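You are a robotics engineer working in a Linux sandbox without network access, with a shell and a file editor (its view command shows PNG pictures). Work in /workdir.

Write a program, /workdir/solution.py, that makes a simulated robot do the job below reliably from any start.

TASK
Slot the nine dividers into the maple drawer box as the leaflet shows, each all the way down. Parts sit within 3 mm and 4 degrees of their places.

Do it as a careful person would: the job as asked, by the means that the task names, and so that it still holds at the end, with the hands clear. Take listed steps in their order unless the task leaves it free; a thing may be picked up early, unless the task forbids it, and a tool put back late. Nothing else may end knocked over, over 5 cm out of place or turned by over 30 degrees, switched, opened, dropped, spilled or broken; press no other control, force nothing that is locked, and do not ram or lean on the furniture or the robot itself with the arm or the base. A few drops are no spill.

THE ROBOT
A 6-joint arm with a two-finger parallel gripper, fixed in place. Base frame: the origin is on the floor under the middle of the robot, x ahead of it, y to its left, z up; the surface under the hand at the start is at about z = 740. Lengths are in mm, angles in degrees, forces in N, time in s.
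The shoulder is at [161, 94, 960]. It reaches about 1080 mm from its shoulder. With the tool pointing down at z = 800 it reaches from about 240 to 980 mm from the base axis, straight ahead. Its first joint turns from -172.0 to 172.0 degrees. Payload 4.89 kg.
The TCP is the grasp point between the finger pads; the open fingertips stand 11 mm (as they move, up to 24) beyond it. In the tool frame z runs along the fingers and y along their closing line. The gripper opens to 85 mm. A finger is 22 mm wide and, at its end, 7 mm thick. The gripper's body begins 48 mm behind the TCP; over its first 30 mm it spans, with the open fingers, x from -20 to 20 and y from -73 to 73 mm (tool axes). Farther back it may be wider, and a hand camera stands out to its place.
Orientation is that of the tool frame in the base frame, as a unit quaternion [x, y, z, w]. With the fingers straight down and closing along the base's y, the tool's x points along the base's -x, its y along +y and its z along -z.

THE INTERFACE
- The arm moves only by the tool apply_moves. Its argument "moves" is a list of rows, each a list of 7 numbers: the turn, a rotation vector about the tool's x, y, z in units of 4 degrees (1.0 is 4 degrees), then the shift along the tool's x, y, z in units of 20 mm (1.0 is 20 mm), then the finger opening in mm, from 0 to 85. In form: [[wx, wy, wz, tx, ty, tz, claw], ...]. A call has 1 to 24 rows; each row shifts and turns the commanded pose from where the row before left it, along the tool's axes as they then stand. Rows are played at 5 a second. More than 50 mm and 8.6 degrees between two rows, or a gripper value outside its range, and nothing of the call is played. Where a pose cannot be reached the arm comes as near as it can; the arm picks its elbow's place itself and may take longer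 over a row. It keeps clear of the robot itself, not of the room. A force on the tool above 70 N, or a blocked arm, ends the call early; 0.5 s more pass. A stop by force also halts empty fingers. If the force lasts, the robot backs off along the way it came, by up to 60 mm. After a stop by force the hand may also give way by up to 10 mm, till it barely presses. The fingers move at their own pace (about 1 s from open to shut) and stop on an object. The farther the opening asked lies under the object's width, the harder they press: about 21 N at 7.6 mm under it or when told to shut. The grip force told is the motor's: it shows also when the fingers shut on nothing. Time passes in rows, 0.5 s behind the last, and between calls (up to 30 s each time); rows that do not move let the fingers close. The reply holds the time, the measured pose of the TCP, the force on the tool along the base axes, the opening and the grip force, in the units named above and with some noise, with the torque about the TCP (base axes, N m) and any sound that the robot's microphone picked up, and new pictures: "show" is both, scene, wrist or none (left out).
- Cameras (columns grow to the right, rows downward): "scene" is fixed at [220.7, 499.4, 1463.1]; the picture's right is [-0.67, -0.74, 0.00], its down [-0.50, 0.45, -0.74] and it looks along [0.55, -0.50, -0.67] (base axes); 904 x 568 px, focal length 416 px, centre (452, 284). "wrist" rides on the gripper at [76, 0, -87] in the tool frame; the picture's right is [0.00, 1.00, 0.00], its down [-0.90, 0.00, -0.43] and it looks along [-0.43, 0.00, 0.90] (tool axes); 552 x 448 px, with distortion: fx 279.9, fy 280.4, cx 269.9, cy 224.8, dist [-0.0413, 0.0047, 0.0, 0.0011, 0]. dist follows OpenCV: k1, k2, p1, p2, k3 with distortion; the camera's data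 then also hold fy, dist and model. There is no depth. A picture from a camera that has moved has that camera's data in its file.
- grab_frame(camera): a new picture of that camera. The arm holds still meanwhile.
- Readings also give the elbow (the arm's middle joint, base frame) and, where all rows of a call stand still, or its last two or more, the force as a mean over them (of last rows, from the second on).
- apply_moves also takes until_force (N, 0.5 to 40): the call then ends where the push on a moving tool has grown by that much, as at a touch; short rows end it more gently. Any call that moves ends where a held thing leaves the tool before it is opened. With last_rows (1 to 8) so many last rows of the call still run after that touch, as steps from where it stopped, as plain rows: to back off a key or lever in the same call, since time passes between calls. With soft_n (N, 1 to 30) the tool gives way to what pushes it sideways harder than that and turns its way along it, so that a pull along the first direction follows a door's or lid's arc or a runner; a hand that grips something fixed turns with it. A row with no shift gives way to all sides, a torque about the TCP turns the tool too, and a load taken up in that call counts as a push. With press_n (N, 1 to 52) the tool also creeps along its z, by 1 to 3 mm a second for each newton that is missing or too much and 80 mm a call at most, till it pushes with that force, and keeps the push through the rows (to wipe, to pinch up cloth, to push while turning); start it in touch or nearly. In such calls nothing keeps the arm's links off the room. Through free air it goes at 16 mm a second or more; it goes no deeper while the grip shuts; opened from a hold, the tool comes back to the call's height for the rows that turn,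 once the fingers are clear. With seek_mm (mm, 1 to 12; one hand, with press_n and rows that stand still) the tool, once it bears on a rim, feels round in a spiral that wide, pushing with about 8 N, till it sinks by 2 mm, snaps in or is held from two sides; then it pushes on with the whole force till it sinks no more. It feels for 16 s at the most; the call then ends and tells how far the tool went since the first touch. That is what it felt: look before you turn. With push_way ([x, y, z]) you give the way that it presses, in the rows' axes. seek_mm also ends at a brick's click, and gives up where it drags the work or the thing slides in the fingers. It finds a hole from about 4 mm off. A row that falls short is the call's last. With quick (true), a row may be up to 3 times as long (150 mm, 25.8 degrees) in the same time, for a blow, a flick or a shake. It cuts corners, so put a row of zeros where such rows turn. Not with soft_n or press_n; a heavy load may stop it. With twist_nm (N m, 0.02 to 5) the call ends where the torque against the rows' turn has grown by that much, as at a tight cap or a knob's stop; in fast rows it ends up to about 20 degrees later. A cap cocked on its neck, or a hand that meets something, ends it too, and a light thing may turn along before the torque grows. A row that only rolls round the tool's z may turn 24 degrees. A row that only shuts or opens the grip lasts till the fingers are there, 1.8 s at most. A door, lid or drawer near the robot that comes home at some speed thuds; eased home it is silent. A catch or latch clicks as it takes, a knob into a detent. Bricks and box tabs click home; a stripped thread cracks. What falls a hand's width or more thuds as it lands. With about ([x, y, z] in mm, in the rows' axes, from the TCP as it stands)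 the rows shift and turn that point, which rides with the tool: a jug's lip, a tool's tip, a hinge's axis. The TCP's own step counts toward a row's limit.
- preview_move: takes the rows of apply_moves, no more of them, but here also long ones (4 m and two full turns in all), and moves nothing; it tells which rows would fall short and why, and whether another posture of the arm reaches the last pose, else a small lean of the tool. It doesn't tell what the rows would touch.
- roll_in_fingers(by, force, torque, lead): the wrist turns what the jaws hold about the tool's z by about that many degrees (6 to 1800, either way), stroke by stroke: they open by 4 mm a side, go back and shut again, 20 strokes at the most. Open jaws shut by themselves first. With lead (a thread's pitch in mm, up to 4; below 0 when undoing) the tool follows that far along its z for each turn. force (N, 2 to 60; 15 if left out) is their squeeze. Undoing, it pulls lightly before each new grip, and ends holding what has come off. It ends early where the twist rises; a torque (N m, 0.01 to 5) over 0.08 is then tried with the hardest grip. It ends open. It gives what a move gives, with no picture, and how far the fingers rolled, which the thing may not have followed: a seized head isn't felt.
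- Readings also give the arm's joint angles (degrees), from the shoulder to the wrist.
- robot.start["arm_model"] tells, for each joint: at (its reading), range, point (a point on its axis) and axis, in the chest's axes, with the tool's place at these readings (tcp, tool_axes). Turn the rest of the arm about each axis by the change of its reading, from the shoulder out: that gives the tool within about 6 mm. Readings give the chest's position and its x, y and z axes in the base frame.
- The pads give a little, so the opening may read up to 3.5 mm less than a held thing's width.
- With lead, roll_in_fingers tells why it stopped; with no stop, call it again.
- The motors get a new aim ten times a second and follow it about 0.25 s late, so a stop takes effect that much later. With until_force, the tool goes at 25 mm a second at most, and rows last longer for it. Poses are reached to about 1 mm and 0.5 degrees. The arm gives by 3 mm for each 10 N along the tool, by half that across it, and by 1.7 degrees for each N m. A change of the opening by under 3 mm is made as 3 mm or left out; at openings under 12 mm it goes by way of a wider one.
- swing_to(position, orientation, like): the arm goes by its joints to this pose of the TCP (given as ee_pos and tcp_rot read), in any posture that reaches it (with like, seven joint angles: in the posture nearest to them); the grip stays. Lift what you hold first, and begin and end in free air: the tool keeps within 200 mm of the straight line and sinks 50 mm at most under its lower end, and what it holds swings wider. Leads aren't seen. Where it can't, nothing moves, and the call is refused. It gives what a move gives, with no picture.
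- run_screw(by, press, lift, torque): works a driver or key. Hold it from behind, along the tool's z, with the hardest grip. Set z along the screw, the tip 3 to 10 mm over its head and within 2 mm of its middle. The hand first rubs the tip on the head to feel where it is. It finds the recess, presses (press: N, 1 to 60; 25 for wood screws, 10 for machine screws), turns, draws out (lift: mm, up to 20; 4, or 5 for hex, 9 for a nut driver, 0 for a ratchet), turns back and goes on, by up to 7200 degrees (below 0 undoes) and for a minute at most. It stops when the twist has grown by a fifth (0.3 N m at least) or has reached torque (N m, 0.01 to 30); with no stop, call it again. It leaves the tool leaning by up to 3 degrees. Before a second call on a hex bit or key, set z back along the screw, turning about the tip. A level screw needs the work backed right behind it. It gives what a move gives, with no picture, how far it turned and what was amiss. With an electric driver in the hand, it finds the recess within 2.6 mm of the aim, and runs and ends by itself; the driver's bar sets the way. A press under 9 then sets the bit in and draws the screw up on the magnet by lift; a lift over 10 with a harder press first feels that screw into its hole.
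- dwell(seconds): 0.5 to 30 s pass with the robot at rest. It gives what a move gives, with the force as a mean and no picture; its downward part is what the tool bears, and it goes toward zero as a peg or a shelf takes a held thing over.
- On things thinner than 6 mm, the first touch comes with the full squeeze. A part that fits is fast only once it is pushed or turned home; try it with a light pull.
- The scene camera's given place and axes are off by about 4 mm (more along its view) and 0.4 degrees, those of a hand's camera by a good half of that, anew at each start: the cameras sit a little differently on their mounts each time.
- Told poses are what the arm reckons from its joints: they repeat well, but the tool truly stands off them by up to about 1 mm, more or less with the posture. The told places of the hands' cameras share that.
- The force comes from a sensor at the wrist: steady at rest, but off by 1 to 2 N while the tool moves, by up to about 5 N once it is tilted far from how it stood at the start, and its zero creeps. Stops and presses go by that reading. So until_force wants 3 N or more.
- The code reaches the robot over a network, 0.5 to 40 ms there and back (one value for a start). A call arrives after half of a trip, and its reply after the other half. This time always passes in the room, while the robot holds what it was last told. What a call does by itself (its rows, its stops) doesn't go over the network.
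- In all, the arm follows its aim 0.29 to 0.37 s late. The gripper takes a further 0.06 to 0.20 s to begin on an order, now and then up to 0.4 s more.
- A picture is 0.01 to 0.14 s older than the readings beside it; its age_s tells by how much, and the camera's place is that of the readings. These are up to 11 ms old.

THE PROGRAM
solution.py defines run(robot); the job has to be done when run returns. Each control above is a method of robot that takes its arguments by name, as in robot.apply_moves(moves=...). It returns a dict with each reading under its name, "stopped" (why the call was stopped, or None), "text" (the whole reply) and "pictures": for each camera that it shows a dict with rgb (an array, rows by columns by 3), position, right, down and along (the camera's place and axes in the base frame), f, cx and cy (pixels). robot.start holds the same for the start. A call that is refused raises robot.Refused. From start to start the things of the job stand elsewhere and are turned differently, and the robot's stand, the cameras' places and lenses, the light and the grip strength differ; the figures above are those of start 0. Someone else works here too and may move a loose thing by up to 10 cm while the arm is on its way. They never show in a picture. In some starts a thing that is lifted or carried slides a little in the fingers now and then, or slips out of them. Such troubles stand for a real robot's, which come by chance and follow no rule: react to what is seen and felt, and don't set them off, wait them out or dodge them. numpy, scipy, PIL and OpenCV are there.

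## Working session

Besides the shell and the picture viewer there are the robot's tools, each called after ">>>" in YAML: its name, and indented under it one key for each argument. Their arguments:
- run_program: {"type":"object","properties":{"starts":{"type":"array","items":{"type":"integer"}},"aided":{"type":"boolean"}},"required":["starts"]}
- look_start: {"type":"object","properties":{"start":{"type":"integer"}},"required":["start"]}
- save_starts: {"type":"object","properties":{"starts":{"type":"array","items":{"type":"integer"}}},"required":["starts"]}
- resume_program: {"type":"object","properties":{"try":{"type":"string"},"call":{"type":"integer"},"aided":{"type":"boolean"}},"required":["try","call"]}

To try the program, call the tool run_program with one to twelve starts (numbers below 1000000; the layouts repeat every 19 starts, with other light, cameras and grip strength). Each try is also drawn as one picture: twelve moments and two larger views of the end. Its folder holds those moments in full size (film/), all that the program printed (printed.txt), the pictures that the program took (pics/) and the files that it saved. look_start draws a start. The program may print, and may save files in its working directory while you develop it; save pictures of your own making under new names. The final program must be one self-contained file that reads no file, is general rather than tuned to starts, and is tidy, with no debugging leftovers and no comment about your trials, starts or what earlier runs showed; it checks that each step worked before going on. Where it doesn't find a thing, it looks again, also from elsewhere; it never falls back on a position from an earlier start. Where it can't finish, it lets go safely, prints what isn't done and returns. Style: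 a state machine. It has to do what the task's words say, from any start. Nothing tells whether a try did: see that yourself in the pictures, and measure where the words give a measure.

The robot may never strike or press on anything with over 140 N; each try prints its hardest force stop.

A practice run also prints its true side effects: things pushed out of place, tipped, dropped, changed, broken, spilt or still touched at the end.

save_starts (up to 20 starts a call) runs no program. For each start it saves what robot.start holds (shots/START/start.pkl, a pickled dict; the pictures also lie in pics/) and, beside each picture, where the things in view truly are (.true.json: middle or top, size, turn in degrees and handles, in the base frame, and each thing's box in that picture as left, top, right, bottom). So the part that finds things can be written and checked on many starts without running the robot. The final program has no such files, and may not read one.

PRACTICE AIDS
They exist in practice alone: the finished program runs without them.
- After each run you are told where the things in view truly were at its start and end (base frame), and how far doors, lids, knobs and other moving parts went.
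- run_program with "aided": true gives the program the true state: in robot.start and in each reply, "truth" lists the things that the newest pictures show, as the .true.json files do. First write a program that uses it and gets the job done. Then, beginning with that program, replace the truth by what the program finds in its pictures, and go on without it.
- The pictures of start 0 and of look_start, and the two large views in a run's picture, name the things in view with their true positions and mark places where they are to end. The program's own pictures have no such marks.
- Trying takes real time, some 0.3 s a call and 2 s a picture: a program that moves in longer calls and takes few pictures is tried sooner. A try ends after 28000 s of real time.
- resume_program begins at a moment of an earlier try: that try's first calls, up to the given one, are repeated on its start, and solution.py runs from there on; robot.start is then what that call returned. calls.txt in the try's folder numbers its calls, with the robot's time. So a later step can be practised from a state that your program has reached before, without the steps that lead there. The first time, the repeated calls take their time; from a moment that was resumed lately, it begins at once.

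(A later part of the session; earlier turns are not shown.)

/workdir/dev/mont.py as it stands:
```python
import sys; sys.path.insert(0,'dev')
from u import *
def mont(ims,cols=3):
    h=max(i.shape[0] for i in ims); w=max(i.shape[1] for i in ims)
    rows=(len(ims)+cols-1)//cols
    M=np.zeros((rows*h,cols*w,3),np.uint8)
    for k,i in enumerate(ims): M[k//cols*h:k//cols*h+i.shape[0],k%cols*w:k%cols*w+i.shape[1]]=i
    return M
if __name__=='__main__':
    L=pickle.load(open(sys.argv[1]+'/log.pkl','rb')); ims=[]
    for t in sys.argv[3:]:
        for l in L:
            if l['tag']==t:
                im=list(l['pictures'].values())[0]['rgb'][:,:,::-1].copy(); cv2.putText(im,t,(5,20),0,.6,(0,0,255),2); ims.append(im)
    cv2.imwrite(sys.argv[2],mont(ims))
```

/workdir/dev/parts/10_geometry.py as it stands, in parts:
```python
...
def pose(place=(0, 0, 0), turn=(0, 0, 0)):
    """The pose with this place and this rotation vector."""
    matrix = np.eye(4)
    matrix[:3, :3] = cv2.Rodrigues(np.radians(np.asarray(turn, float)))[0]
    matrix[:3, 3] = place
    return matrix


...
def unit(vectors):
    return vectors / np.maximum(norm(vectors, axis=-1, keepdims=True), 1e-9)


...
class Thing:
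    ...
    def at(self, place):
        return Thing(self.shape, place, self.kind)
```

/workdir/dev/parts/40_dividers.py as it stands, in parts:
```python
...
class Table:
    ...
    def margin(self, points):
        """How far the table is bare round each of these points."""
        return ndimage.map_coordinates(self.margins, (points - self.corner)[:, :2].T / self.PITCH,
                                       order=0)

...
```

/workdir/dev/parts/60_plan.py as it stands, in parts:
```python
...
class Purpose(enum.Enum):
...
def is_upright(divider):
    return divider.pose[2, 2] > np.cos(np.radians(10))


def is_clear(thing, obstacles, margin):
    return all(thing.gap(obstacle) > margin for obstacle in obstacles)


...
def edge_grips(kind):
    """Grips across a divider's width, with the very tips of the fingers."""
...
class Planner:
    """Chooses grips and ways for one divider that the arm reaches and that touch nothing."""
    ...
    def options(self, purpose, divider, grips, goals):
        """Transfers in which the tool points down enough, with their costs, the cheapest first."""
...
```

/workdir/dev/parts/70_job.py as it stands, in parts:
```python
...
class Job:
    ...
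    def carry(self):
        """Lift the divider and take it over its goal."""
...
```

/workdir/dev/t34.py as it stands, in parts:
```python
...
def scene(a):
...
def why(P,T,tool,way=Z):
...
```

```bash
cd /workdir && ls runs | tail -15 && cat dev/x_drop.py && for s in 602 512 701; do echo "=== $s"; cat runs/021_start$s/printed.txt | cut -c1-200 | head -90; done
```

```text
020_start608
020_start609
020_start610
020_start611
020_start612
021_start506
021_start510
021_start512
021_start602
021_start604
021_start607
021_start701
021_start702
021_start703
021_start704


# ---- development only: dividers are let fall on purpose
DROP_P, DROP_MAX, DROP_PHASES = 0.3, 3, dict(lift=0.2, carry=0.65, align=0.15)
_drop = dict(rng=None, plan={}, at=None, n=0)
_play, _advance, _bear = Arm.play, Job.advance, Job.bear
def _play2(self, way, look=False, **guard):
    share, _drop['at'] = _drop['at'], None
    if share is None: return _play(self, way, look, **guard)
    k = min(int((len(way) - 1) * share) + 1, len(way) - 1)
    if k > 20: _play(self, way[:k - 10]); way, k = way[k - 10:], 10
    poses = [self.aim, *way[:k + 2]]
    rows = [[*s[3:] / 4, *s[:3] / 20, 0 if i < k else self.width + 8] for i, s in enumerate(offset(a, b) for a, b in zip(poses, poses[1:]))]
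    self.note(self.robot.apply_moves(moves=np.array(rows).tolist())); self.aim = self.pose
    self.rest(self.width + 3); self.rest(0); self.halted = True
    return False
def _advance2(self, state):
    if _drop['rng'] is None:
        rng = _drop['rng'] = np.random.default_rng(int(self.robot.start['pictures']['scene']['rgb'].sum()) % 100000)
        steps = [s for s in range(9) if rng.random() < DROP_P] or [int(rng.integers(9))]
        for s in rng.permutation(steps)[:DROP_MAX]:
            _drop['plan'][int(s)] = str(rng.choice(list(DROP_PHASES), p=list(DROP_PHASES.values()))), rng.uniform(0.1, 1)
        print('drops', {s: (p, round(f, 2)) for s, (p, f) in sorted(_drop['plan'].items())})
    _drop['state'], _drop['n'] = state, 0
    entry = _drop['plan'].get(len(self.seated))
    if entry and entry[0] == 'align' and state is State.ALIGN:
        _drop['at'] = entry[1]; del _drop['plan'][len(self.seated)]; print('LET FALL at align', len(self.seated))
    return _advance(self, state)
def _bear2(self, tool, course=None):
    entry = _drop['plan'].get(len(self.seated))
    if entry and _drop['state'] is State.CARRY and self.transfer.purpose is Purpose.SEAT and entry[0] == ('carry' if course else 'lift'):
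        _drop['at'] = entry[1]; del _drop['plan'][len(self.seated)]
    return _bear(self, tool, course)
Arm.play, Job.advance, Job.bear = _play2, _advance2, _bear2
=== 602
drops {0: ('carry', 0.3), 5: ('carry', 0.79)}
LOST 0 SEAT 79.5 [-60.  -3. 165.] None 0.0
LAY 0 first long [-80.   0.  77.  72.  72.  67.] 
STAND 0 first long [ -50. -246.  101.   90.    0.    0.] scoop
SNAG 0 37.9
LOST 5 SEAT 452.9 [-76. -29. 164.] None 0.0
MAKE ROOM 4 ('STAND', [-35.0, 340.0, 34.0, -0.0, 0.0, 180.0])
MAKE ROOM 3 ('STAND', [-35.0, 390.0, 34.0, -0.0, -0.0, -0.0])
MAKE ROOM 2 ('STAND', [-35.0, 290.0, 34.0, -0.0, -0.0, -0.0])
NOT THERE 2
MAKE ROOM 2 ('STAND', [-35.0, 290.0, 33.0, -0.0, -0.0, -0.0])
NOT THERE 2
MAKE ROOM 2 ('STAND', [-35.0, 290.0, 34.0, -0.0, -0.0, -0.0])
NOT THERE 2
MAKE ROOM 2 ('STAND', [-35.0, 290.0, 34.0, -0.0, -0.0, -0.0])
NOT THERE 2
MAKE ROOM 2 ('STAND', [-35.0, 290.0, 34.0, -0.0, -0.0, -0.0])
NOT THERE 2
MAKE ROOM 2 ('STAND', [-35.0, 290.0, 34.0, -0.0, -0.0, -0.0])
NOT THERE 2
MAKE ROOM 2 ('STAND', [-35.0, 290.0, 34.0, -0.0, 0.0, -0.0])
NOT THERE 2
MAKE ROOM 2 ('STAND', [-35.0, 290.0, 34.0, -0.0, -0.0, -0.0])
NOT THERE 2
MAKE ROOM 2 ('STAND', [-35.0, 290.0, 33.0, -0.0, 0.0, -0.0])
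NOT THERE 2
MAKE ROOM 2 ('STAND', [-35.0, 290.0, 34.0, -0.0, -0.0, -0.0])
NOT THERE 2
MAKE ROOM 2 ('STAND', [-35.0, 290.0, 34.0, -0.0, 0.0, -0.0])
NOT THERE 2
MAKE ROOM 2 ('STAND', [-35.0, 290.0, 34.0, -0.0, -0.0, -0.0])
NOT THERE 2
MAKE ROOM 2 ('STAND', [-35.0, 290.0, 34.0, -0.0, -0.0, -0.0])
NOT THERE 2
MAKE ROOM 2 ('STAND', [-35.0, 290.0, 33.0, -0.0, 0.0, -0.0])
NOT THERE 2
MAKE ROOM 2 ('STAND', [-35.0, 290.0, 34.0, -0.0, -0.0, -0.0])
NOT THERE 2
MAKE ROOM 2 ('STAND', [-35.0, 290.0, 34.0, -0.0, -0.0, -0.0])
NOT THERE 2
MAKE ROOM 2 ('STAND', [-35.0, 290.0, 34.0, -0.0, -0.0, -0.0])
NOT THERE 2
MAKE ROOM 2 ('STAND', [-35.0, 290.0, 34.0, -0.0, 0.0, -0.0])
MAKE ROOM 1 ('STAND', [-209.0, -0.0, 34.0, -0.0, -0.0, -90.0])
MAKE ROOM 0 ('STAND', [-173.0, -0.0, 34.0, -0.0, 0.0, 90.0])
Not done: not seated are first long, second long, full, medium, medium, short, short, short, short.
cpu 477 MB 320
=== 512
drops {0: ('carry', 0.89), 6: ('carry', 0.52), 7: ('lift', 0.9)}
LOST 0 SEAT 85.2 [-42.  -3. 165.] None 0.0
STAND 4 medium [-35. 340.  33.  -0.   0.   0.] 
NOT THERE 4
LOST 6 SEAT 462.1 [ -71. -129.  165.] None 0.0
MAKE ROOM 5 ('STAND', [45.0, -355.0, 33.0, -0.0, -0.0, 0.0])
MAKE ROOM 4 ('STAND', [-10.0, -521.0, 28.0, 0.0, -0.0, -180.0])
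MAKE ROOM 3 ('STAND', [-35.0, 340.0, 33.0, -0.0, -0.0, 0.0])
NOT THERE 3
MAKE ROOM 3 ('STAND', [-35.0, 340.0, 33.0, -0.0, -0.0, 0.0])
MAKE ROOM 2 ('STAND', [-35.0, 290.0, 33.0, -0.0, -0.0, -0.0])
NOT THERE 2
MAKE ROOM 2 ('STAND', [-35.0, 290.0, 33.0, -0.0, -0.0, -0.0])
NOT THERE 2
MAKE ROOM 2 ('STAND', [-35.0, 290.0, 34.0, 0.0, -0.0, -0.0])
NOT THERE 2
MAKE ROOM 2 ('STAND', [-35.0, 290.0, 33.0, -0.0, -0.0, -0.0])
NOT THERE 2
MAKE ROOM 2 ('STAND', [-35.0, 290.0, 33.0, -0.0, -0.0, -0.0])
NOT THERE 2
MAKE ROOM 2 ('STAND', [-35.0, 290.0, 33.0, -0.0, 0.0, 180.0])
NOT THERE 2
MAKE ROOM 2 ('STAND', [-35.0, 290.0, 33.0, -0.0, -0.0, -0.0])
MAKE ROOM 1 ('STAND', [-209.0, -0.0, 34.0, -0.0, -0.0, -90.0])
MAKE ROOM 0 ('STAND', [-173.0, -0.0, 33.0, -0.0, 0.0, 90.0])
NUDGE 0 short [-78. -86.  15. -70. -68.  68.] 4 [ 49. -49.   0.]
LAY 0 short [ -29. -136.   15.  -69.  -67.   69.] 
STAND 0 first long [-173.   -1.   33.   -0.   -0.   90.] 
STAND 0 first long [-173.   -0.   33.   -0.    0.   90.] 
STAND 0 first long [-173.   -0.   33.   -0.    0.   90.] 
STAND 0 first long [-173.   -0.   33.   -0.    0.   90.] 
STAND 0 first long [-173.   -0.   33.   -0.    0.   90.] 
STAND 0 first long [-173.   -0.   33.   -0.    0.   90.] 
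STAND 0 first long [-173.   -0.   33.   -0.    0.   90.] 
STAND 0 first long [-173.   -0.   33.   -0.    0.   90.] 
STAND 0 first long [-173.   -0.   33.   -0.    0.   90.] 
STAND 0 first long [-173.   -0.   33.   -0.    0.   90.] 
STAND 0 first long [-173.   -0.   33.   -0.    0.   90.] 
STAND 0 first long [-173.   -0.   33.   -0.    0.   90.] 
STAND 0 first long [-173.   -0.   33.   -0.    0.   90.] 
STAND 0 first long [-173.   -0.   33.   -0.    0.   90.] 
STAND 0 first long [-173.   -0.   33.   -0.    0.   90.] 
STAND 0 first long [-173.   -0.   33.   -0.    0.   90.] 
STAND 0 first long [-173.   -0.   33.   -0.    0.   90.] 
STAND 0 first long [-173.   -0.   33.   -0.    0.   90.] 
STAND 0 first long [-173.   -0.   33.   -0.    0.   90.] 
STAND 0 first long [-173.   -0.   33.   -0.    0.   90.] 
STAND 0 first long [-173.   -0.   33.   -0.    0.   90.] 
Not done: not seated are first long, second long, full, medium, medium, short, short, short, short.
cpu 662 MB 304
=== 701
drops {1: ('lift', 0.86), 2: ('carry', 0.64)}
LOST 1 SEAT 102.0 [-210.    6.  164.] None 0.0
SNAG 1 38.7
LOST 2 SEAT 227.5 [-78. 145. 141.] None 6.1
TAKE BACK 2
LOST 3 SEAT 387.1 [-76. 166. 141.] stopped in row 8: the held thi 0.0
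LOST 5 SEAT 523.0 [  13. -272.  164.] stopped in row 6: the held thi 0.0
NUDGE 8 short [ 145. -360.    3.  -85.  -27.   27.] 4 [-25.   0.   0.]
LAY 8 short [ 123. -360.    3.  -85.  -27.   28.] 
NO GRASP 8 66.1 [ -0.6  -0.4 -21.7  -0.3   0.1  -0.2]
LAY 8 short [ 123. -360.    3.  -85.  -27.   28.] 
NO GRASP 8 66.5 [ -0.8  -0.4 -22.4   0.1   0.2   0.1]
LAY 8 short [ 123. -360.    3.  -85.  -27.   28.] 
NO GRASP 8 66.1 [ -0.4  -1.  -22.9  -0.1   0.1  -0.2]
LAY 8 short [ 123. -360.    3.  -85.  -27.   28.] 
NO GRASP 8 66.1 [ -0.   -0.6 -22.4  -0.1   0.2  -0.4]
LAY 8 short [ 123. -359.    3.  -85.  -27.   28.] 
NO GRASP 8 66.1 [ -0.4   0.  -22.4  -0.1   0.3  -0.2]
LAY 8 short [ 123. -359.    3.  -85.  -27.   28.] 
NO GRASP 8 66.5 [ -0.1  -0.1 -22.6   0.    0.2   0. ]
LAY 8 short [ 122. -360.    3.  -85.  -27.   28.] 
NO GRASP 8 66.1 [ -0.6  -0.2 -21.5  -0.1   0.4  -0. ]
LAY 8 short [ 122. -359.    3.  -85.  -27.   28.] 
NO GRASP 8 66.5 [ -0.2  -0.4 -22.1   0.2  -0.2  -0. ]
LAY 8 short [ 123. -360.    3.  -85.  -27.   28.] 
NO GRASP 8 66.1 [ -0.1   0.1 -22.4  -0.1  -0.1   0.1]
LAY 8 short [ 123. -360.    3.  -85.  -27.   28.] 
NO GRASP 8 66.5 [ -0.2  -0.5 -22.4  -0.4  -0.2  -0.2]
LAY 8 short [ 122. -359.    3.  -85.  -27.   28.] 
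NO GRASP 8 66.5 [ -0.7   0.3 -21.8  -0.3   0.3   0.2]
LAY 8 short [ 123. -359.    3.  -85.  -27.   28.] 
NO GRASP 8 66.5 [  0.1   0.2 -22.5  -0.2  -0.1   0.1]
Not done: not seated are short.
cpu 316 MB 315
```

```bash
cd /workdir && grep -n "locate\|^plan\|== MAKE\|== PLAN\|== GIVE" runs/021_start602/trace.txt | cut -c1-210 | sed -n '20,75p'; echo ...; tail -25 runs/021_start602/trace.txt | cut -c1-220; echo; cat dev/t34.py | head -50; cat dev/t38.py
```

```text
213:plan SEAT medium from [-35.25 390.63  33.51   0.74  -0.21  -0.13] hold [-42.   0.  18.   0. 180.   0.] to [-34.5  60.   40.   -0.    0.    0. ] 94.0 0.0
215:locate [-0.2  -0.24 -0.02 -0.27  0.07  0.16] 0.88 0.83 0.0
234:== PLAN 4 395.5
235:plan SEAT medium from [-35.17 340.3   33.53   0.04  -0.12  -0.11] hold [ 42.   0.  18. 180.   0.   0.] to [  34.5 -145.    40.     0.     0.   180. ] 94.0 0.0
237:locate [-0.06 -0.01 -0.06  0.    0.02  0.06] 0.95 0.95 0.0
256:== PLAN 5 434.2
257:plan SEAT short from [  44.91 -410.61   33.4    -0.46    0.12   -0.12] hold [  0.   0.  18.   0. 180.   0.] to [-76.5 -30.   40.   -0.    0.    0. ] 118.0 0.0
259:locate [-0.51  0.05  0.06  0.07 -0.04  0.09] 0.84 0.84 0.0
303:== PLAN 5 516.0
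304:== MAKE_ROOM 5 516.0
306:locate [ 0.1  -0.03  0.02 -0.   -0.01 -0.  ] 0.84 0.43 0.0
317:== PLAN 4 555.5
318:== MAKE_ROOM 4 555.5
320:locate [ 0.68  0.55  0.07 -0.    0.   -0.05] 0.85 0.49 -0.0
331:== PLAN 3 587.1
332:== MAKE_ROOM 3 587.1
334:locate [-0.    0.13  0.05 -0.    0.02 -0.06] 0.78 0.0 0.0
373:== PLAN 3 655.0
374:== MAKE_ROOM 3 655.0
376:locate [-0.   -0.14  0.04  0.    0.01 -0.05] 0.81 0.0 -0.0
415:== PLAN 3 729.9
416:== MAKE_ROOM 3 729.9
418:locate [-0.   -0.12  0.05  0.    0.   -0.06] 0.84 0.0 -0.0
457:== PLAN 3 806.5
458:== MAKE_ROOM 3 806.5
460:locate [-0.   -0.15  0.06  0.    0.01 -0.07] 0.74 0.0 0.0
499:== PLAN 3 883.3
500:== MAKE_ROOM 3 883.3
502:locate [-0.    0.28  0.06 -0.   -0.01 -0.02] 0.81 0.0 0.0
541:== PLAN 3 960.0
542:== MAKE_ROOM 3 960.0
544:locate [-0.   -0.    0.06  0.    0.01 -0.08] 0.76 0.0 -0.0
583:== PLAN 3 1036.6
584:== MAKE_ROOM 3 1036.6
586:locate [-0.    0.06  0.04  0.   -0.01 -0.05] 0.67 0.0 -0.0
625:== PLAN 3 1113.2
626:== MAKE_ROOM 3 1113.2
628:locate [-0.   -0.24  0.03  0.    0.   -0.03] 0.84 0.0 -0.0
667:== PLAN 3 1190.0
668:== MAKE_ROOM 3 1190.0
670:locate [-0.    0.11  0.05 -0.   -0.   -0.11] 0.78 0.0 0.0
709:== PLAN 3 1267.2
710:== MAKE_ROOM 3 1267.2
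712:locate [-0.    0.12  0.06 -0.    0.02 -0.06] 0.79 0.0 0.0
751:== PLAN 3 1345.3
752:== MAKE_ROOM 3 1345.3
754:locate [-0.   -0.19  0.04  0.    0.01 -0.03] 0.77 0.0 0.0
795:== PLAN 3 1423.3
796:== MAKE_ROOM 3 1423.3
798:locate [-0.   -0.16  0.05  0.   -0.01 -0.05] 0.72 0.0 -0.0
837:== PLAN 3 1502.2
838:== MAKE_ROOM 3 1502.2
840:locate [-0.   -0.05  0.07  0.   -0.01  0.  ] 0.79 0.0 -0.0
879:== PLAN 3 1580.3
880:== MAKE_ROOM 3 1580.3
882:locate [-0.   -0.42  0.06  0.    0.01 -0.08] 0.79 0.0 0.0
...
lumps []
== LOOK_CLOSER 0 2141.4
== SURVEY 0 2164.9
guess False 0.74 446.0 [-208.67   -0.66   33.61    0.03    0.     90.13] True True True 4
guess False 0.84 250.0 [-33.4  289.28  33.41 179.41  -0.24   0.13] True True True 4
guess False 0.86 97.0 [-105.01 -410.75   33.55    0.27   -1.17 -179.92] True True True 3
guess False 0.96 97.0 [-79.72   3.8   14.7  -71.97  65.98 -65.43] True True True 3
guess False 0.83 97.0 [  44.97 -355.22   33.57   -0.03  179.96    0.69] True True True 3
guess False 0.8 446.0 [-173.76   -0.15   33.46   -0.26    0.2   -90.01] True True True 3
guess False 0.76 181.0 [-35.85 390.47  33.37   1.28  -0.19  -0.06] True True True 2
guess False 0.85 97.0 [-104.87 -355.64   33.43    0.26 -179.94    0.58] True True True 2
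guess False 0.56 181.0 [-220.55  -10.83   21.07   -8.27    6.98  -89.84] False True False 1
guess False 0.9 181.0 [-34.07 339.9   33.56  -0.27  -0.48 179.9 ] True True True 1
   second long [-208.65   -1.19   33.59    0.09   -0.02  -89.87] 3.4168007 | err [ 0.7 -0.4  0.4] rise 0/0 yaw 90.0 tilt 0
   full [-33.38 289.3   33.37  -0.55  -0.09  -0.15] 3.7441297 | err [ 0.3 -0.1  0.2] rise 0/0 yaw 0.0 tilt 0
   short [-105.   -410.68   33.52   -0.59   -0.13    0.11] 1.6970656 | err [-0.1 -1.   0.3] rise 0/0 yaw 0.0 tilt 0
   short [-79.69   3.84  14.78 -66.6  -72.68  72.94] 1.7401938 | err [-0.3 -0.5 -0.4] rise 0/-50 yaw 95.0 tilt 90
   short [  44.92 -355.21   33.45    0.45    0.      0.02] 1.8319888 | err [-0.1 -0.7  0.2] rise 0/0 yaw 0.0 tilt 0
   first long [-173.69   -0.05   33.49    0.12    0.15   90.  ] 3.1664543 | err [-0.4 -0.3  0.3] rise 0/0 yaw -90.0 tilt 0
   medium [-35.83 390.31  33.4    0.96  -0.25  -0.13] 3.4183145 | err [-0.  -0.1  0.2] rise 1/0 yaw 0.0 tilt 0
   short [-104.9  -355.55   33.39   -0.16    0.06    0.21] 1.7047822 | err [ 0.  -0.9  0.2] rise 0/0 yaw 0.0 tilt 0
   medium [-34.1  339.87  33.55  -0.28  -0.35 179.9 ] 3.5723536 | err [0.6 0.4 0.4] rise 1/0 yaw 180.0 tilt 0
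lumps []
== PLAN 0 2164.9
== GIVE_UP 0 2164.9

"""t34 run:k : cache the scene of a survey, tell why grips fail"""
from lib import *
from t11 import REL,R,tell
import os
def scene(a):
    f='v/scene_'+a.replace(':','_')+'.pkl'
    if not os.path.exists(f):
        run,k=a.split(':'); L=load(run); views,dr,known,truth=survey(run,int(k),L)
        found,lumps=find_dividers(views,dr,known); table=Table(views,dr,list(found))
        pickle.dump((L[0][2],dr.pose,[(k.kind,k.pose) for k in known],[(k.kind,k.pose) for k in found],table.corner,table.margins),open(f,'wb'))
    st,dp,known,found,corner,margins=pickle.load(open(f,'rb')); r=R(); r.start=st; arm=Arm(r); dr=Thing(DRAWER,dp)
    table=Table.__new__(Table); table.corner,table.margins=corner,margins
    T=lambda l:[Thing(SHAPES[a],p,a) for a,p in l]
    return arm,table,dr,T(known),T(found),[Thing(SHAPES[a],dr.pose@pose((x,y,33),Z*t),a) for a,x,y,t in REL]
def why(P,T,tool,way=Z):
    grip,back=T.grip,tool@pose(-Z*APPROACH)
    drawn=[pose(s)@tool for s in (way*8,way*PULL,way*PULL+Z*22,way*PULL+Z*47)]
    if not P.has_room(tool,grip.opening): return 'hand'
    if not all(P.has_room(h,grip.opening) for h in ((tool+back)/2,*drawn[1:])): return 'hand way'
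    if not P.has_room(back,grip.opening,floor=RACK_HEIGHT): return 'back'
    if min(P.arm.room(tool),P.arm.room(back)+6)<=LEAST_ROOM: return 'reach'
    if not all(is_clear(T.divider.at(h@inv(T.hold)),P.others,-2.5) for h in drawn[1 if grip.lift else 0:]): return 'drawn'
    return 'ok'
if __name__=='__main__':
  for a in sys.argv[1:]:
    arm,table,dr,known,found,stands=scene(a)
    for d in found:
        if not is_upright(d):
            P=Planner(arm,table,dr,known+[o for o in found if o is not d],stands,[]); way=P.ways_out(d)[0]
            print(a,d.kind,offset(dr.pose,d.pose).round(),'axes',(inv(dr.pose)@d.pose)[:3,:3].T.ravel(),'way',way,'spots',[offset(dr.pose,s)[[0,1,5]].round() for s in P.bare_spots(d)])
            for name,gs in (('outline',outline_grips(d.kind)),('edge',edge_grips(d.kind)),('scoop',scoop_grips(d))):
                c=collections.Counter()
                for g in gs:
                    T=Transfer(Purpose.STAND,d,g,d.pose); c[why(P,T,T.pick,way) if T.pick[2,2]<-0.45 else 'up']+=1
                print('  ',name,dict(c))
            t0=time.time(); T=P.righting(d,[k for k,s in enumerate(LEAFLET) if s[0]==d.kind][-1])
            print('  ',tell(P,T),T and offset(dr.pose,T.goal).round(),'' if T else (lambda n:n and (n.tool[:3,3]-dr.pose[:3,3],n.shift))(P.dragging(d)),round(time.time()-t0),'s')
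"""t38 run:k : play the making of room on paper"""
from t34 import *
for a in sys.argv[1:]:
    arm,table,dr,known,found,stands=scene(a)
    known=sorted(known,key=lambda d:min(k for k in range(9) if norm(seats(dr,k)[0][:3,3]-d.pose[:3,3])<3)); loose=list(found)
    d=[f for f in found if not is_upright(f)][0]
    for _ in range(14):
        t0=time.time(); P=Planner(arm,table,dr,known+[o for o in loose if o is not d],stands,[]); T=P.righting(d,8)
        if T: print(a,len(known),'OUT',tell(P,T)); break
        N=P.dragging(d)
        if N: print(a,len(known),'drag',N.shift); d.pose=pose(N.shift*0.85)@d.pose; continue
        if not known: print('STUCK'); break
        s=known.pop(); P=Planner(arm,table,dr,known+loose,stands,[]); T=P.righting(s,len(known))
        print(a,len(known),s.kind,tell(P,T),T and offset(dr.pose,T.goal).round(),round(time.time()-t0),'s',flush=True)
        if not T: break
        loose.append(s.at(T.goal))
```

```bash
cd /workdir && export OMP_NUM_THREADS=1 OPENBLAS_NUM_THREADS=1 && cat dev/lib.py | head -60; cat dev/t28.py; for s in 602 512 701; do grep -c "== SURVEY" runs/021_start$s/trace.txt; done; grep -n -B3 -A12 "plan STAND medium from \[-35" runs/021_start512/trace.txt | cut -c1-200 | head -60
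```

```text
import glob,sys,pickle,json,time
sys.path.insert(0,'/workdir/dev')
for _f in sorted(glob.glob('/workdir/dev/parts/*.py')): exec(compile(open(_f).read(),_f,'exec'))
np.set_printoptions(precision=2,suppress=True,linewidth=170)
from mont import mont
def bgr(p): return np.ascontiguousarray(p['rgb'][:,:,::-1])
def truth_box(tr):
    m=[t for t in tr if t['name'].startswith('maple')]
    if not m:
        t=[t for t in tr if t['name'].startswith('full')][0]; return pose([t['centre'][0]+35,t['centre'][1]-290,740])
    t=m[0]
    return pose([t['centre'][0],t['centre'][1]+28,740])
def draw(view,things,s=2,reach=2,others=(),by_outline=False):
    im=cv2.resize(np.clip(view.colours[:,:,::-1],0,255).astype(np.uint8),None,fx=s,fy=s,interpolation=cv2.INTER_CUBIC)
    for t in things:
        sc=view.scan(t,reach,[o for o in list(things)+list(others) if o is not t],by_outline)
        px=(view.project(sc.points)+.5)*s-.5
        for p,e,f in zip(px,sc.misses,sc.found): cv2.circle(im,(int(round(p[0])),int(round(p[1]))),1 if s>1 else 0,(255,0,0) if not f else (0,255,0) if abs(e)<.8 else (0,0,255),-1)
    return im

VERB=[False]
def trace(*a):
    if VERB[0]: print(*[np.round(x,2) if isinstance(x,(np.ndarray,float)) else x for x in a])
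def views_of(L):
    return [View(r['pictures']['wrist'],r['grip_width']) for n,k,r in L[1:] if 'wrist' in r.get('pictures',{})]
def true_pose(t):
    return pose(t['centre'],[0,0,t['yaw']])

def load(run):
    f=open((run if run.startswith('runs') else 'runs/'+run)+'/log.pkl','rb'); L=[]
    while True:
        try: x=pickle.load(f)
        except EOFError: return L
        if isinstance(x,list): return x
        L.append(x)

def pickles(path):
    f=open(path,'rb')
    while True:
        try: yield pickle.load(f)
        except EOFError: return
def survey(run,k,L=None):
    """views, drawer, known, truth of the k-th survey of a run"""
    L=L or load(run); S=list(pickles('runs/'+run+'/surveys.pkl'))[k]; views=[]; truth={}
    for n,p in S['views']:
        r=L[n][2]; v=View(r['pictures']['wrist'],r['grip_width']); v.pose=p; v.n=n; views.append(v)
        for t in r.get('truth',[]):
            if 'divider' in t['name'] and all(norm(np.subtract(t['centre'],c))>3 for c in truth): truth[tuple(t['centre'])]=t
    return views,Thing(DRAWER,S['drawer']),[Thing(SHAPES[a],p,a) for a,p in S['known']],list(truth.values())
"""t28 run k : rerun the k-th survey; list found, missed; picture of the views round the missed one"""
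from lib import *
views,dr,known,truth=survey(sys.argv[1],int(sys.argv[2])); t0=time.time()
found,lumps=find_dividers(views,dr,known); O=dr.pose[:3,3]
print(len(views),'views',len(known),'known',round(time.time()-t0),'s')
for t in truth:
    ds=[d for d in [*known,*found] if norm(d.pose[:3,3]-t['centre'])<4]
    if not ds or t['tilt']>3:
        print('FOUND' if ds else 'MISSED',t['name'],np.array(t['centre'])-O,t['yaw'],t['tilt'],np.array(t['foot_top_z'])-740,[(d.kind,offset(dr.pose,d.pose),found.get(d)) for d in ds])
        c=np.array(t['centre'],float)
for d in found:
    if all(norm(d.pose[:3,3]-t['centre'])>4 for t in truth): print('FALSE',d.kind,offset(dr.pose,d.pose))
print([(len(l),(l.mean(0)-O).round()) for l in lumps])
ims=[]
for v in views:
    if v.shows(c[None])[0]:
        im=draw(v,list(found),1,2,[dr,*known]); u=v.project(c); h=int(90*280/norm(v.eye-c))
        for l in lumps:
            if norm(l.mean(0)-c)<150 and len(sys.argv)>3:
                for q in v.project(l[::7]): cv2.circle(im,(int(q[0]),int(q[1])),0,(255,255,0),-1)
        im=cv2.resize(cv2.getRectSubPix(im,(2*h,2*h),tuple(map(float,u))),(260,260),interpolation=cv2.INTER_CUBIC); cv2.putText(im,str(v.n),(3,14),0,.5,(0,0,255),1); ims.append(im)
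cv2.imwrite('v/t.png',mont(ims[-12:],6))
43
21
32
135-== RELEASE 3 239.8
136-released [ 0.11  0.37  0.32 -0.04 -0.03 -0.1 ] [0.76 0.48]
137-== PLAN 4 245.7
138:plan STAND medium from [-35.24 340.06  33.34  -0.03   0.1    0.01] hold [-60.   0.  18.   0. 180.   0.] to [  -9.74 -521.28   28.04   -0.     -0.      0.03] 118.0 0.0
139-== LOCATE 4 245.7
140-locate [ 0.17 -0.06  0.05 -0.01 -0.06 -0.03] 0.93 0.91 -0.0
141-== GRASP 4 270.9
142-at pick [ 1.   -0.31  0.4   0.31 -0.04  0.07] [ 0.55 -0.07  0.38] None
143-grasp 5.9 [0.52 0.15 0.54]
144-== CARRY 4 277.4
145-borne True [789.1 499.7 903.2] 5.9 None []
146-borne True [ 816.5 -362.   902.8] 5.9 None []
147-== SET_DOWN 4 286.8
148-down 0.66 [-0.1  0.3  0.7] stopped in row 4: the force on the tool 
149-== RELEASE 4 292.7
150-== PLAN 4 297.4
```

```bash
cd /workdir && sed -n 150,215p runs/021_start512/trace.txt | grep -v "^guess\|^seated" | cut -c1-200; cat dev/t11.py; cat dev/logger.py
```

```text
== PLAN 4 297.4
plan SEAT medium from [  -9.74 -521.28   28.04   -0.     -0.      0.03] hold [ 54.     0.    18.   178.66   0.    21.94] to [  34.5 -145.    40.     0.    -0.   180. ] 118.0 0.0
== LOCATE 4 297.4
locate [ 0.   -1.3  -0.02  0.   -0.01 -0.01] 0.94 0.0 0.07
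== LOOK_ROUND 4 309.2
drawer [884.54 159.61 739.43   0.     0.    -0.03] [ 0.16 -0.41  4.47 -0.01 -0.   -0.17] 14
== SURVEY 4 359.4
   short [  44.98 -355.24   33.27   -0.29   -0.05   -0.02] 1.8285147 | err [-0.7 -0.7 -0.3] rise 0/0 yaw 0.0 tilt 0
   short [-104.84 -355.47   33.33   -0.69    0.03    0.07] 1.7336853 | err [-0.5 -0.8 -0.2] rise 0/0 yaw 0.0 tilt 0
   medium [  -6.81 -522.37   28.92   -0.93   -0.     -0.  ] 3.4851098 | err [-0.6 -0.8  0.3] rise 0/0 yaw 0.0 tilt 0
   short [  45.09 -410.22   33.28   -0.38    0.02   -0.04] 1.6252654 | err [-0.6 -0.6 -0.3] rise 0/0 yaw 0.0 tilt 0
   short [-104.84 -410.43   33.4    -0.74    0.14   -0.03] 1.6470635 | err [-0.5 -0.8 -0.2] rise 0/0 yaw 0.0 tilt 0
lumps []
== PLAN 4 359.4
plan SEAT medium from [  -6.81 -522.37   28.92   -0.93   -0.     -0.  ] hold [ 54.     0.    18.   178.66   0.    21.94] to [  34.5 -145.    40.     0.     0.   180. ] 118.0 0.0
== LOCATE 4 359.4
locate [ 1.02 -0.41 -0.    0.   -0.    0.07] 0.98 0.49 -0.0
== GRASP 4 381.8
at pick [ 0.49 -0.65  0.66  0.02 -0.11 -0.2 ] [-0.3   0.06  1.5 ] None
grasp 5.9 [-0.42  0.01  1.49]
== CARRY 4 388.5
borne True [ 933.  -362.9  904.1] 5.9 None []
held [ 0.33  0.18 -0.26  0.03 -0.06  0.22] 1.16 5.9 | err [ 0.1 -0.   0.2] rise 0/0 yaw 0.0 tilt 1
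borne True [865.   13.7 904. ] 5.9 None []
== ALIGN 4 399.5
held [ 0.14  0.01  0.23  0.   -0.12  0.01] 1.07 5.9 | err [-0.8 -0.4 -0.4] rise 0/0 yaw 180.0 tilt 0
drawer [ 0.05  0.22 -0.12  0.02 -0.02 -0.01] 0.97
misses [ 0.26  1.06 43.    0.26  0.46 43.55]
held [-0.04  0.   -0.14 -0.   -0.08 -0.02] 1.17 5.9 | err [-0.3  0.3 -0.5] rise 0/1 yaw -180.0 tilt 0
drawer [-0.23  0.22 -0.05  0.   -0.   -0.  ] 0.93
misses [0.04 1.03 0.35 0.04 0.13 0.06]
== INSERT 4 403.7
in 0.76 [0.22 0.29 5.11] stopped in row 13: the force on the tool
== RELEASE 4 408.6
released [ 0.24  0.33  0.08 -0.04 -0.01  0.03] [0.86 0.48]
== PLAN 5 413.6
plan SEAT short from [  45.09 -410.22   33.28   -0.38    0.02   -0.04] hold [ 12.   0.  18.   0. 173.   0.] to [-76.5 -30.   40.   -0.    0.    0. ] 118.0 0.0
== LOCATE 5 413.6
locate [-0.06  0.2   0.07  0.09 -0.   -0.03] 0.89 0.87 0.0
== GRASP 5 417.3
at pick [-0.22  0.17  0.28  0.17  0.1   0.02] [-0.24  0.19  1.08] None
grasp 5.9 [-0.12  0.29  1.09]
== CARRY 5 423.8
borne True [ 940.9 -250.1  903.5] 5.9 None []
held [ 0.07  0.35  0.56 -0.08  0.1  -0.01] 1.09 5.9 | err [-0.3 -0.1  0.1] rise 0/0 yaw 0.0 tilt 0
borne True [820.4 128.9 903.4] 5.9 None []
== ALIGN 5 429.8
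held [-0.    0.01  0.   -0.08  0.04  0.01] 1.12 5.9 | err [-0.9  0.5  0. ] rise 0/0 yaw 0.0 tilt 0
drawer [ 0.   -0.36  0.15 -0.01 -0.03 -0.  ] 0.96
misses [ 0.11  0.09 42.25  0.11  0.25 42.32]
held [-0.   -0.01  0.03 -0.04 -0.01 -0.01] 1.15 5.9 | err [-0.9  0.3  0.1] rise 0/0 yaw 0.0 tilt 0
drawer [ 0.05 -0.24  0.09  0.01  0.    0.02] 0.97
misses [0.05 0.13 0.37 0.05 0.31 0.45]
== INSERT 5 433.8
in 0.56 [-1.35 -0.12  7.55] stopped in row 13: the force on the tool
from lib import *
class R: pass
REL=[('first long',-173,0,90),('second long',-209,0,-90),('full',-35,290,0),('medium',-35,390,0),('medium',-35,340,0),('short',45,-410,0),('short',45,-355,0),('short',-105,-410,0),('short',-105,-355,0)]
def world(k):
    r=R(); r.start=pickle.load(open(f'shots/{k}/start.pkl','rb')); arm=Arm(r)
    tr=json.load(open(glob.glob(f'shots/{k}/pics/*scene.true.json')[0])); tr=tr if isinstance(tr,list) else tr['things']
    B=truth_box(tr); dr=Thing(DRAWER,B)
    return arm,dr,[Thing(SHAPES[a],B@pose((x,y,33),Z*t),a) for a,x,y,t in REL]
_T=[]
def table_at(dr):
    if not _T:
        v,d,_,_=survey('017_start302',0); _T.append(Table(v,d,[Thing(SHAPES[a],d.pose@pose((x,y,33),Z*t),a) for a,x,y,t in REL]))
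    _T[0].corner=dr.pose[:3,3]-(400,700,0); return _T[0]
def tell(P,T):
    if T is None: return 'NONE'
    a,b=T.over(T.pick),T.over(T.goal@T.hold); c=P.course(T,a,b); h=T.hold
    return f"{T.purpose.name[:3]}{h[0,3]:.0f}/{np.degrees(np.arcsin(h[0,2])):.0f}/b{28-h[2,3]:.0f}/{c[0]:.0f},{c[1]}/{T.level:.0f}/r{min(P.arm.room(a),P.arm.room(b)):.0f}"
if __name__=='__main__':
  for k in map(int,sys.argv[1:]) if len(sys.argv)>1 else range(19):
    arm,dr,loose=world(k); table=table_at(dr); stands=list(loose); seated=[]; out=[]; t0=time.time()
    for step in range(9):
        d=loose.pop(0); P=Planner(arm,table,dr,loose+seated,stands,[]); T=P.seating(d,step)
        if T is None:
            T=P.righting(d,step); out.append(tell(P,T)+'>')
            if T: T=P.seating(d.at(T.goal),step)
        out.append(tell(P,T)); seated.append(d.at(seats(dr,step)[0]))
    print(k,dr.pose[:2,3],*out,round(time.time()-t0,1))


# ---- development only
import pickle as _pickle, traceback as _tb
def truth_of(reply, thing):
    ts=[t for t in reply.get('truth',[]) if 'divider' in t['name'] and t['size'][0]==2*thing.shape.high[0]]
    if not ts: return ''
    t=min(ts,key=lambda t:norm(t['centre']-thing.pose[:3,3])); rise=abs(thing.pose[2,0])*t['size'][0]
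    return f"| err {np.round(thing.pose[:3,3]-t['centre'],1)} rise {rise:.0f}/{t['foot_top_z'][1]-t['foot_top_z'][0]-56:.0f} yaw {t['yaw']} tilt {t['tilt']}"
_run = run
_n = [0]; _init, _find = View.__init__, find_dividers
def _init2(self, *a): _init(self, *a); self.n = _n[0]
def _find2(views, drawer, known, *a):
    with open('surveys.pkl', 'ab') as f: _pickle.dump(dict(views=[(v.n, v.pose) for v in views], drawer=drawer.pose, known=[(k.kind, k.pose) for k in known]), f)
    return _find(views, drawer, known, *a)
View.__init__, find_dividers = _init2, _find2
class _Logged:
    def __init__(self, robot):
        self._r = robot; self.start = robot.start; self.Refused = robot.Refused; self.file = open('log.pkl', 'wb'); _pickle.dump(('start', {}, robot.start), self.file)
    def __getattr__(self, name):
        def call(**kw):
            r = getattr(self._r, name)(**kw); _pickle.dump((name, kw, r), self.file); _n[0] += 1; return r
        return call
def run(robot):
    r = _Logged(robot)
    try: _run(r)
    except Exception: print('CRASH', _tb.format_exc())
    print('cpu',round(__import__('time').process_time()),'MB',__import__('resource').getrusage(0).ru_maxrss//1024)
    r.file.close()
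    open('trace.txt', 'w').write('\n'.join(_TRACE))
```

```bash
cd /workdir && export OMP_NUM_THREADS=1 OPENBLAS_NUM_THREADS=1 && timeout 500 python3 dev/t28.py 021_start701 -1
```

```text
18 views 8 known 1 s
FOUND short cross divider [ 121.76 -359.62    2.88] 35.0 90 [0. 6.] [('short', array([ 122.7 , -359.47,    3.12,  -84.96,  -27.25,   28.  ]), np.float32(1.0885702))]
[]
```

View /workdir/v/t.png

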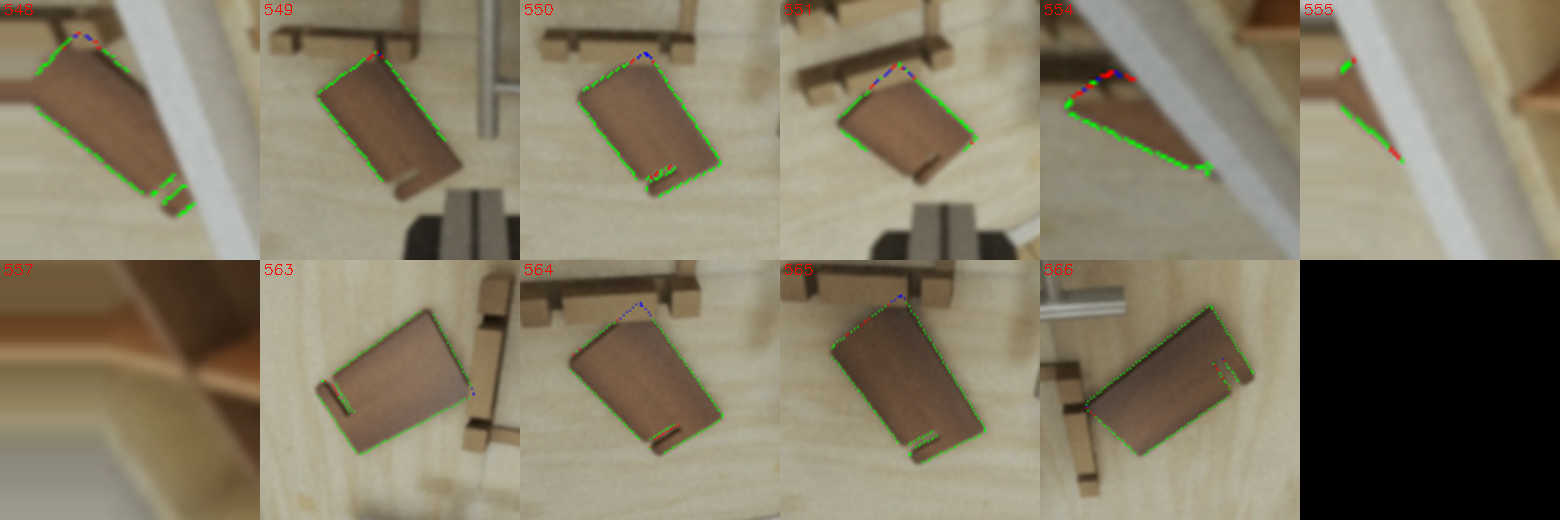

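View /workdir/start0/pics/000_scene.png

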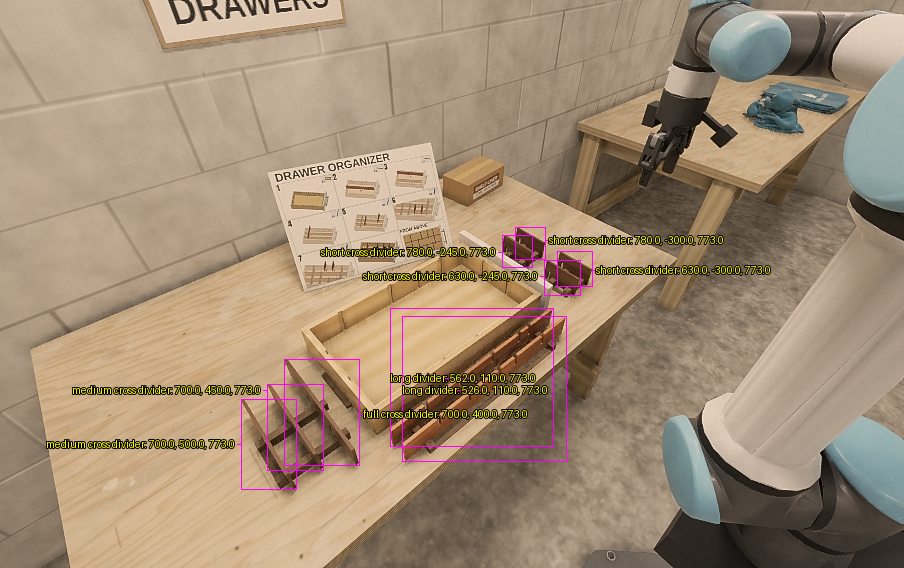

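```bash
cd /workdir && export OMP_NUM_THREADS=1 OPENBLAS_NUM_THREADS=1 && timeout 550 python3 dev/t34.py 021_start602:-1 021_start701:-1; grep -n "== PLAN\|== LOOK_ROUND\|== MAKE\|== GIVE\|== NUDGE" runs/021_start602/trace.txt | tail -14
```

```text
021_start602:-1 short [-80.   4.  15. -67. -73.  73.] axes [-0.09  1.    0.   -0.01  0.   -1.   -1.   -0.09  0.01] way [0. 0. 1.] spots [array([ -99., -551.,   90.]), array([ -99., -581.,   90.]), array([ -69., -551.,   90.])]
   outline {'up': 952}
   edge {'up': 756, 'hand': 756}
   scoop {'hand': 14}
   NONE None None 3 s
021_start701:-1 short [ 123. -359.    3.  -85.  -27.   28.] axes [ 0.81  0.58  0.   -0.02  0.03 -1.   -0.58  0.81  0.03] way [0. 0. 1.] spots [array([-159., -551.,   90.]), array([-129., -521.,    0.]), array([-129., -551.,    0.])]
   outline {'up': 952}
   edge {'up': 756, 'hand': 632, 'reach': 114, 'ok': 8, 'back': 2}
   scoop {'hand': 14}
   LAY-50/30/b28/-35,0/94/r10 [ -50. -238.  101.  -90.   -0.   -0.]  8 s
1007:== MAKE_ROOM 3 1813.9
1010:== LOOK_ROUND 2 1827.9
1048:== PLAN 3 1891.2
1049:== MAKE_ROOM 3 1891.2
1062:== PLAN 2 1928.8
1063:== MAKE_ROOM 2 1928.8
1076:== PLAN 1 1969.7
1077:== MAKE_ROOM 1 1969.7
1090:== PLAN 0 2007.7
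1091:== LOOK_ROUND 0 2007.7
1142:== PLAN 0 2080.8
1143:== LOOK_ROUND 0 2080.8
1190:== PLAN 0 2164.9
1191:== GIVE_UP 0 2164.9
```

```bash
cd /workdir && export OMP_NUM_THREADS=1 OPENBLAS_NUM_THREADS=1 && cat > dev/t40.py <<'EOF'
"""t40 run:k : why drags fail"""
from t34 import *
for a in sys.argv[1:]:
    arm,table,dr,known,found,stands=scene(a)
    print(dr.pose[:3,3])
    d=[f for f in found if not is_upright(f)][0]
    P=Planner(arm,table,dr,known+[o for o in found if o is not d],stands,[])
    for far in (25,45,70):
        for turn in range(0,360,45):
            shift=pose(turn=Z*turn)[:3,0]*far
            way=[d.at(pose(shift*s)@d.pose) for s in (0.3,0.6,0.85,1)]
            beyond=way[-1].pose[:3,3]+np.outer(np.arange(40,300,10),unit(shift))
            t0=time.time()
            c=collections.Counter(); best=None
            for cost,T in P.options(Purpose.LAY,way[2],edge_grips(d.kind),lambda _:[d.pose]):
                w=why(P,T,T.pick); c[w]+=1
                if w=='ok' and best is None: best=round(cost,1)
            print(far,turn,table.margin(beyond).max()>20,all(is_clear(m,P.obstacles,-2.5) for m in way),dict(c),best,round(time.time()-t0,1))
EOF
timeout 550 python3 dev/t40.py 021_start602:-1 021_start701:-1
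```

```text
[685.34 109.53 739.81]
25 0 False True {'hand': 756} None 0.2
25 45 False True {'hand': 756} None 0.1
25 90 False True {'hand': 756} None 0.1
25 135 False False {'hand': 756} None 0.1
25 180 False False {'hand': 756} None 0.1
25 225 False False {'hand': 756} None 0.1
25 270 True True {'hand': 756} None 0.1
25 315 False True {'hand': 756} None 0.1
45 0 False True {'ok': 230, 'hand': 526} 9.2 1.3
45 45 True True {'hand': 756} None 0.1
45 90 False True {'hand': 756} None 0.1
45 135 False False {'hand': 756} None 0.1
45 180 False False {'hand': 756} None 0.1
45 225 False False {'hand': 756} None 0.1
45 270 True True {'hand': 756} None 0.1
45 315 False True {'hand': 756} None 0.1
70 0 False True {'ok': 234, 'hand': 522} 9.2 1.3
70 45 False True {'ok': 231, 'hand': 525} 9.2 1.4
70 90 False True {'hand': 756} None 0.1
70 135 False False {'hand': 756} None 0.1
70 180 False False {'hand': 756} None 0.1
70 225 False False {'hand': 756} None 0.1
70 270 True True {'hand': 756} None 0.1
70 315 False True {'ok': 232, 'hand': 524} 9.2 1.3
[886.24  59.62 740.12]
25 0 False False {'hand': 693, 'reach': 60, 'hand way': 3} None 0.9
25 45 True True {'hand': 703, 'reach': 49, 'ok': 4} 23.6 0.6
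25 90 True True {'hand': 712, 'reach': 28, 'ok': 16} 29.9 0.5
25 135 True True {'hand': 684, 'reach': 49, 'back': 3, 'ok': 20} 29.2 0.7
25 180 True True {'hand': 616, 'reach': 113, 'hand way': 3, 'ok': 24} 18.8 1.4
25 225 True True {'hand': 582, 'reach': 153, 'back': 5, 'ok': 16} 24.7 1.8
25 270 True True {'reach': 122, 'hand': 632, 'back': 2} None 1.3
25 315 True True {'hand': 682, 'reach': 74} None 0.9
45 0 False False {'hand': 726, 'hand way': 4, 'reach': 26} None 0.5
45 45 True False {'hand': 737, 'reach': 19} None 0.3
45 90 False True {'hand': 752, 'ok': 4} 31.9 0.1
45 135 True True {'hand': 734, 'reach': 6, 'ok': 16} 24.2 0.3
45 180 True True {'hand': 606, 'reach': 105, 'hand way': 3, 'back': 2, 'ok': 40} 22.9 1.4
45 225 True True {'hand': 547, 'reach': 180, 'hand way': 9, 'ok': 20} 21.5 2.1
45 270 True True {'reach': 122, 'hand': 632, 'back': 2} None 1.4
45 315 True False {'hand': 709, 'reach': 47} None 0.7
70 0 False False {'hand': 752, 'reach': 4} None 0.3
70 45 False False {'hand': 756} None 0.1
70 90 False False {'hand': 756} None 0.1
70 135 False True {'hand': 756} None 0.1
70 180 True True {'hand': 596, 'reach': 86, 'ok': 72, 'back': 2} 18.5 1.4
70 225 True True {'hand': 506, 'reach': 222, 'hand way': 2, 'ok': 24, 'back': 2} 20.1 2.3
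70 270 True True {'reach': 122, 'hand': 632, 'back': 2} None 1.4
70 315 False False {'hand': 730, 'reach': 26} None 0.5
```

```bash
cd /workdir && export OMP_NUM_THREADS=1 OPENBLAS_NUM_THREADS=1 && cat > dev/t41.py <<'EOF'
from t34 import *
ims=[]
for a in sys.argv[1:]:
    arm,table,dr,known,found,stands=scene(a)
    m=np.clip(table.margins*6+(table.margins>0)*80,0,255).astype(np.uint8)
    im=cv2.cvtColor(cv2.resize(m,None,fx=4,fy=4,interpolation=cv2.INTER_NEAREST),cv2.COLOR_GRAY2BGR)
    for d in found:
        for p in carry(d.pose,d.shape.points):
            q=(p-table.corner)/5*4+2; cv2.circle(im,(int(q[1]),int(q[0])),1,(0,0,255),-1)
    ims.append(im)
cv2.imwrite('v/t.png',np.vstack(ims))
EOF
python3 dev/t41.py 021_start602:-1 021_start701:-1
```

```text
(no output)
```

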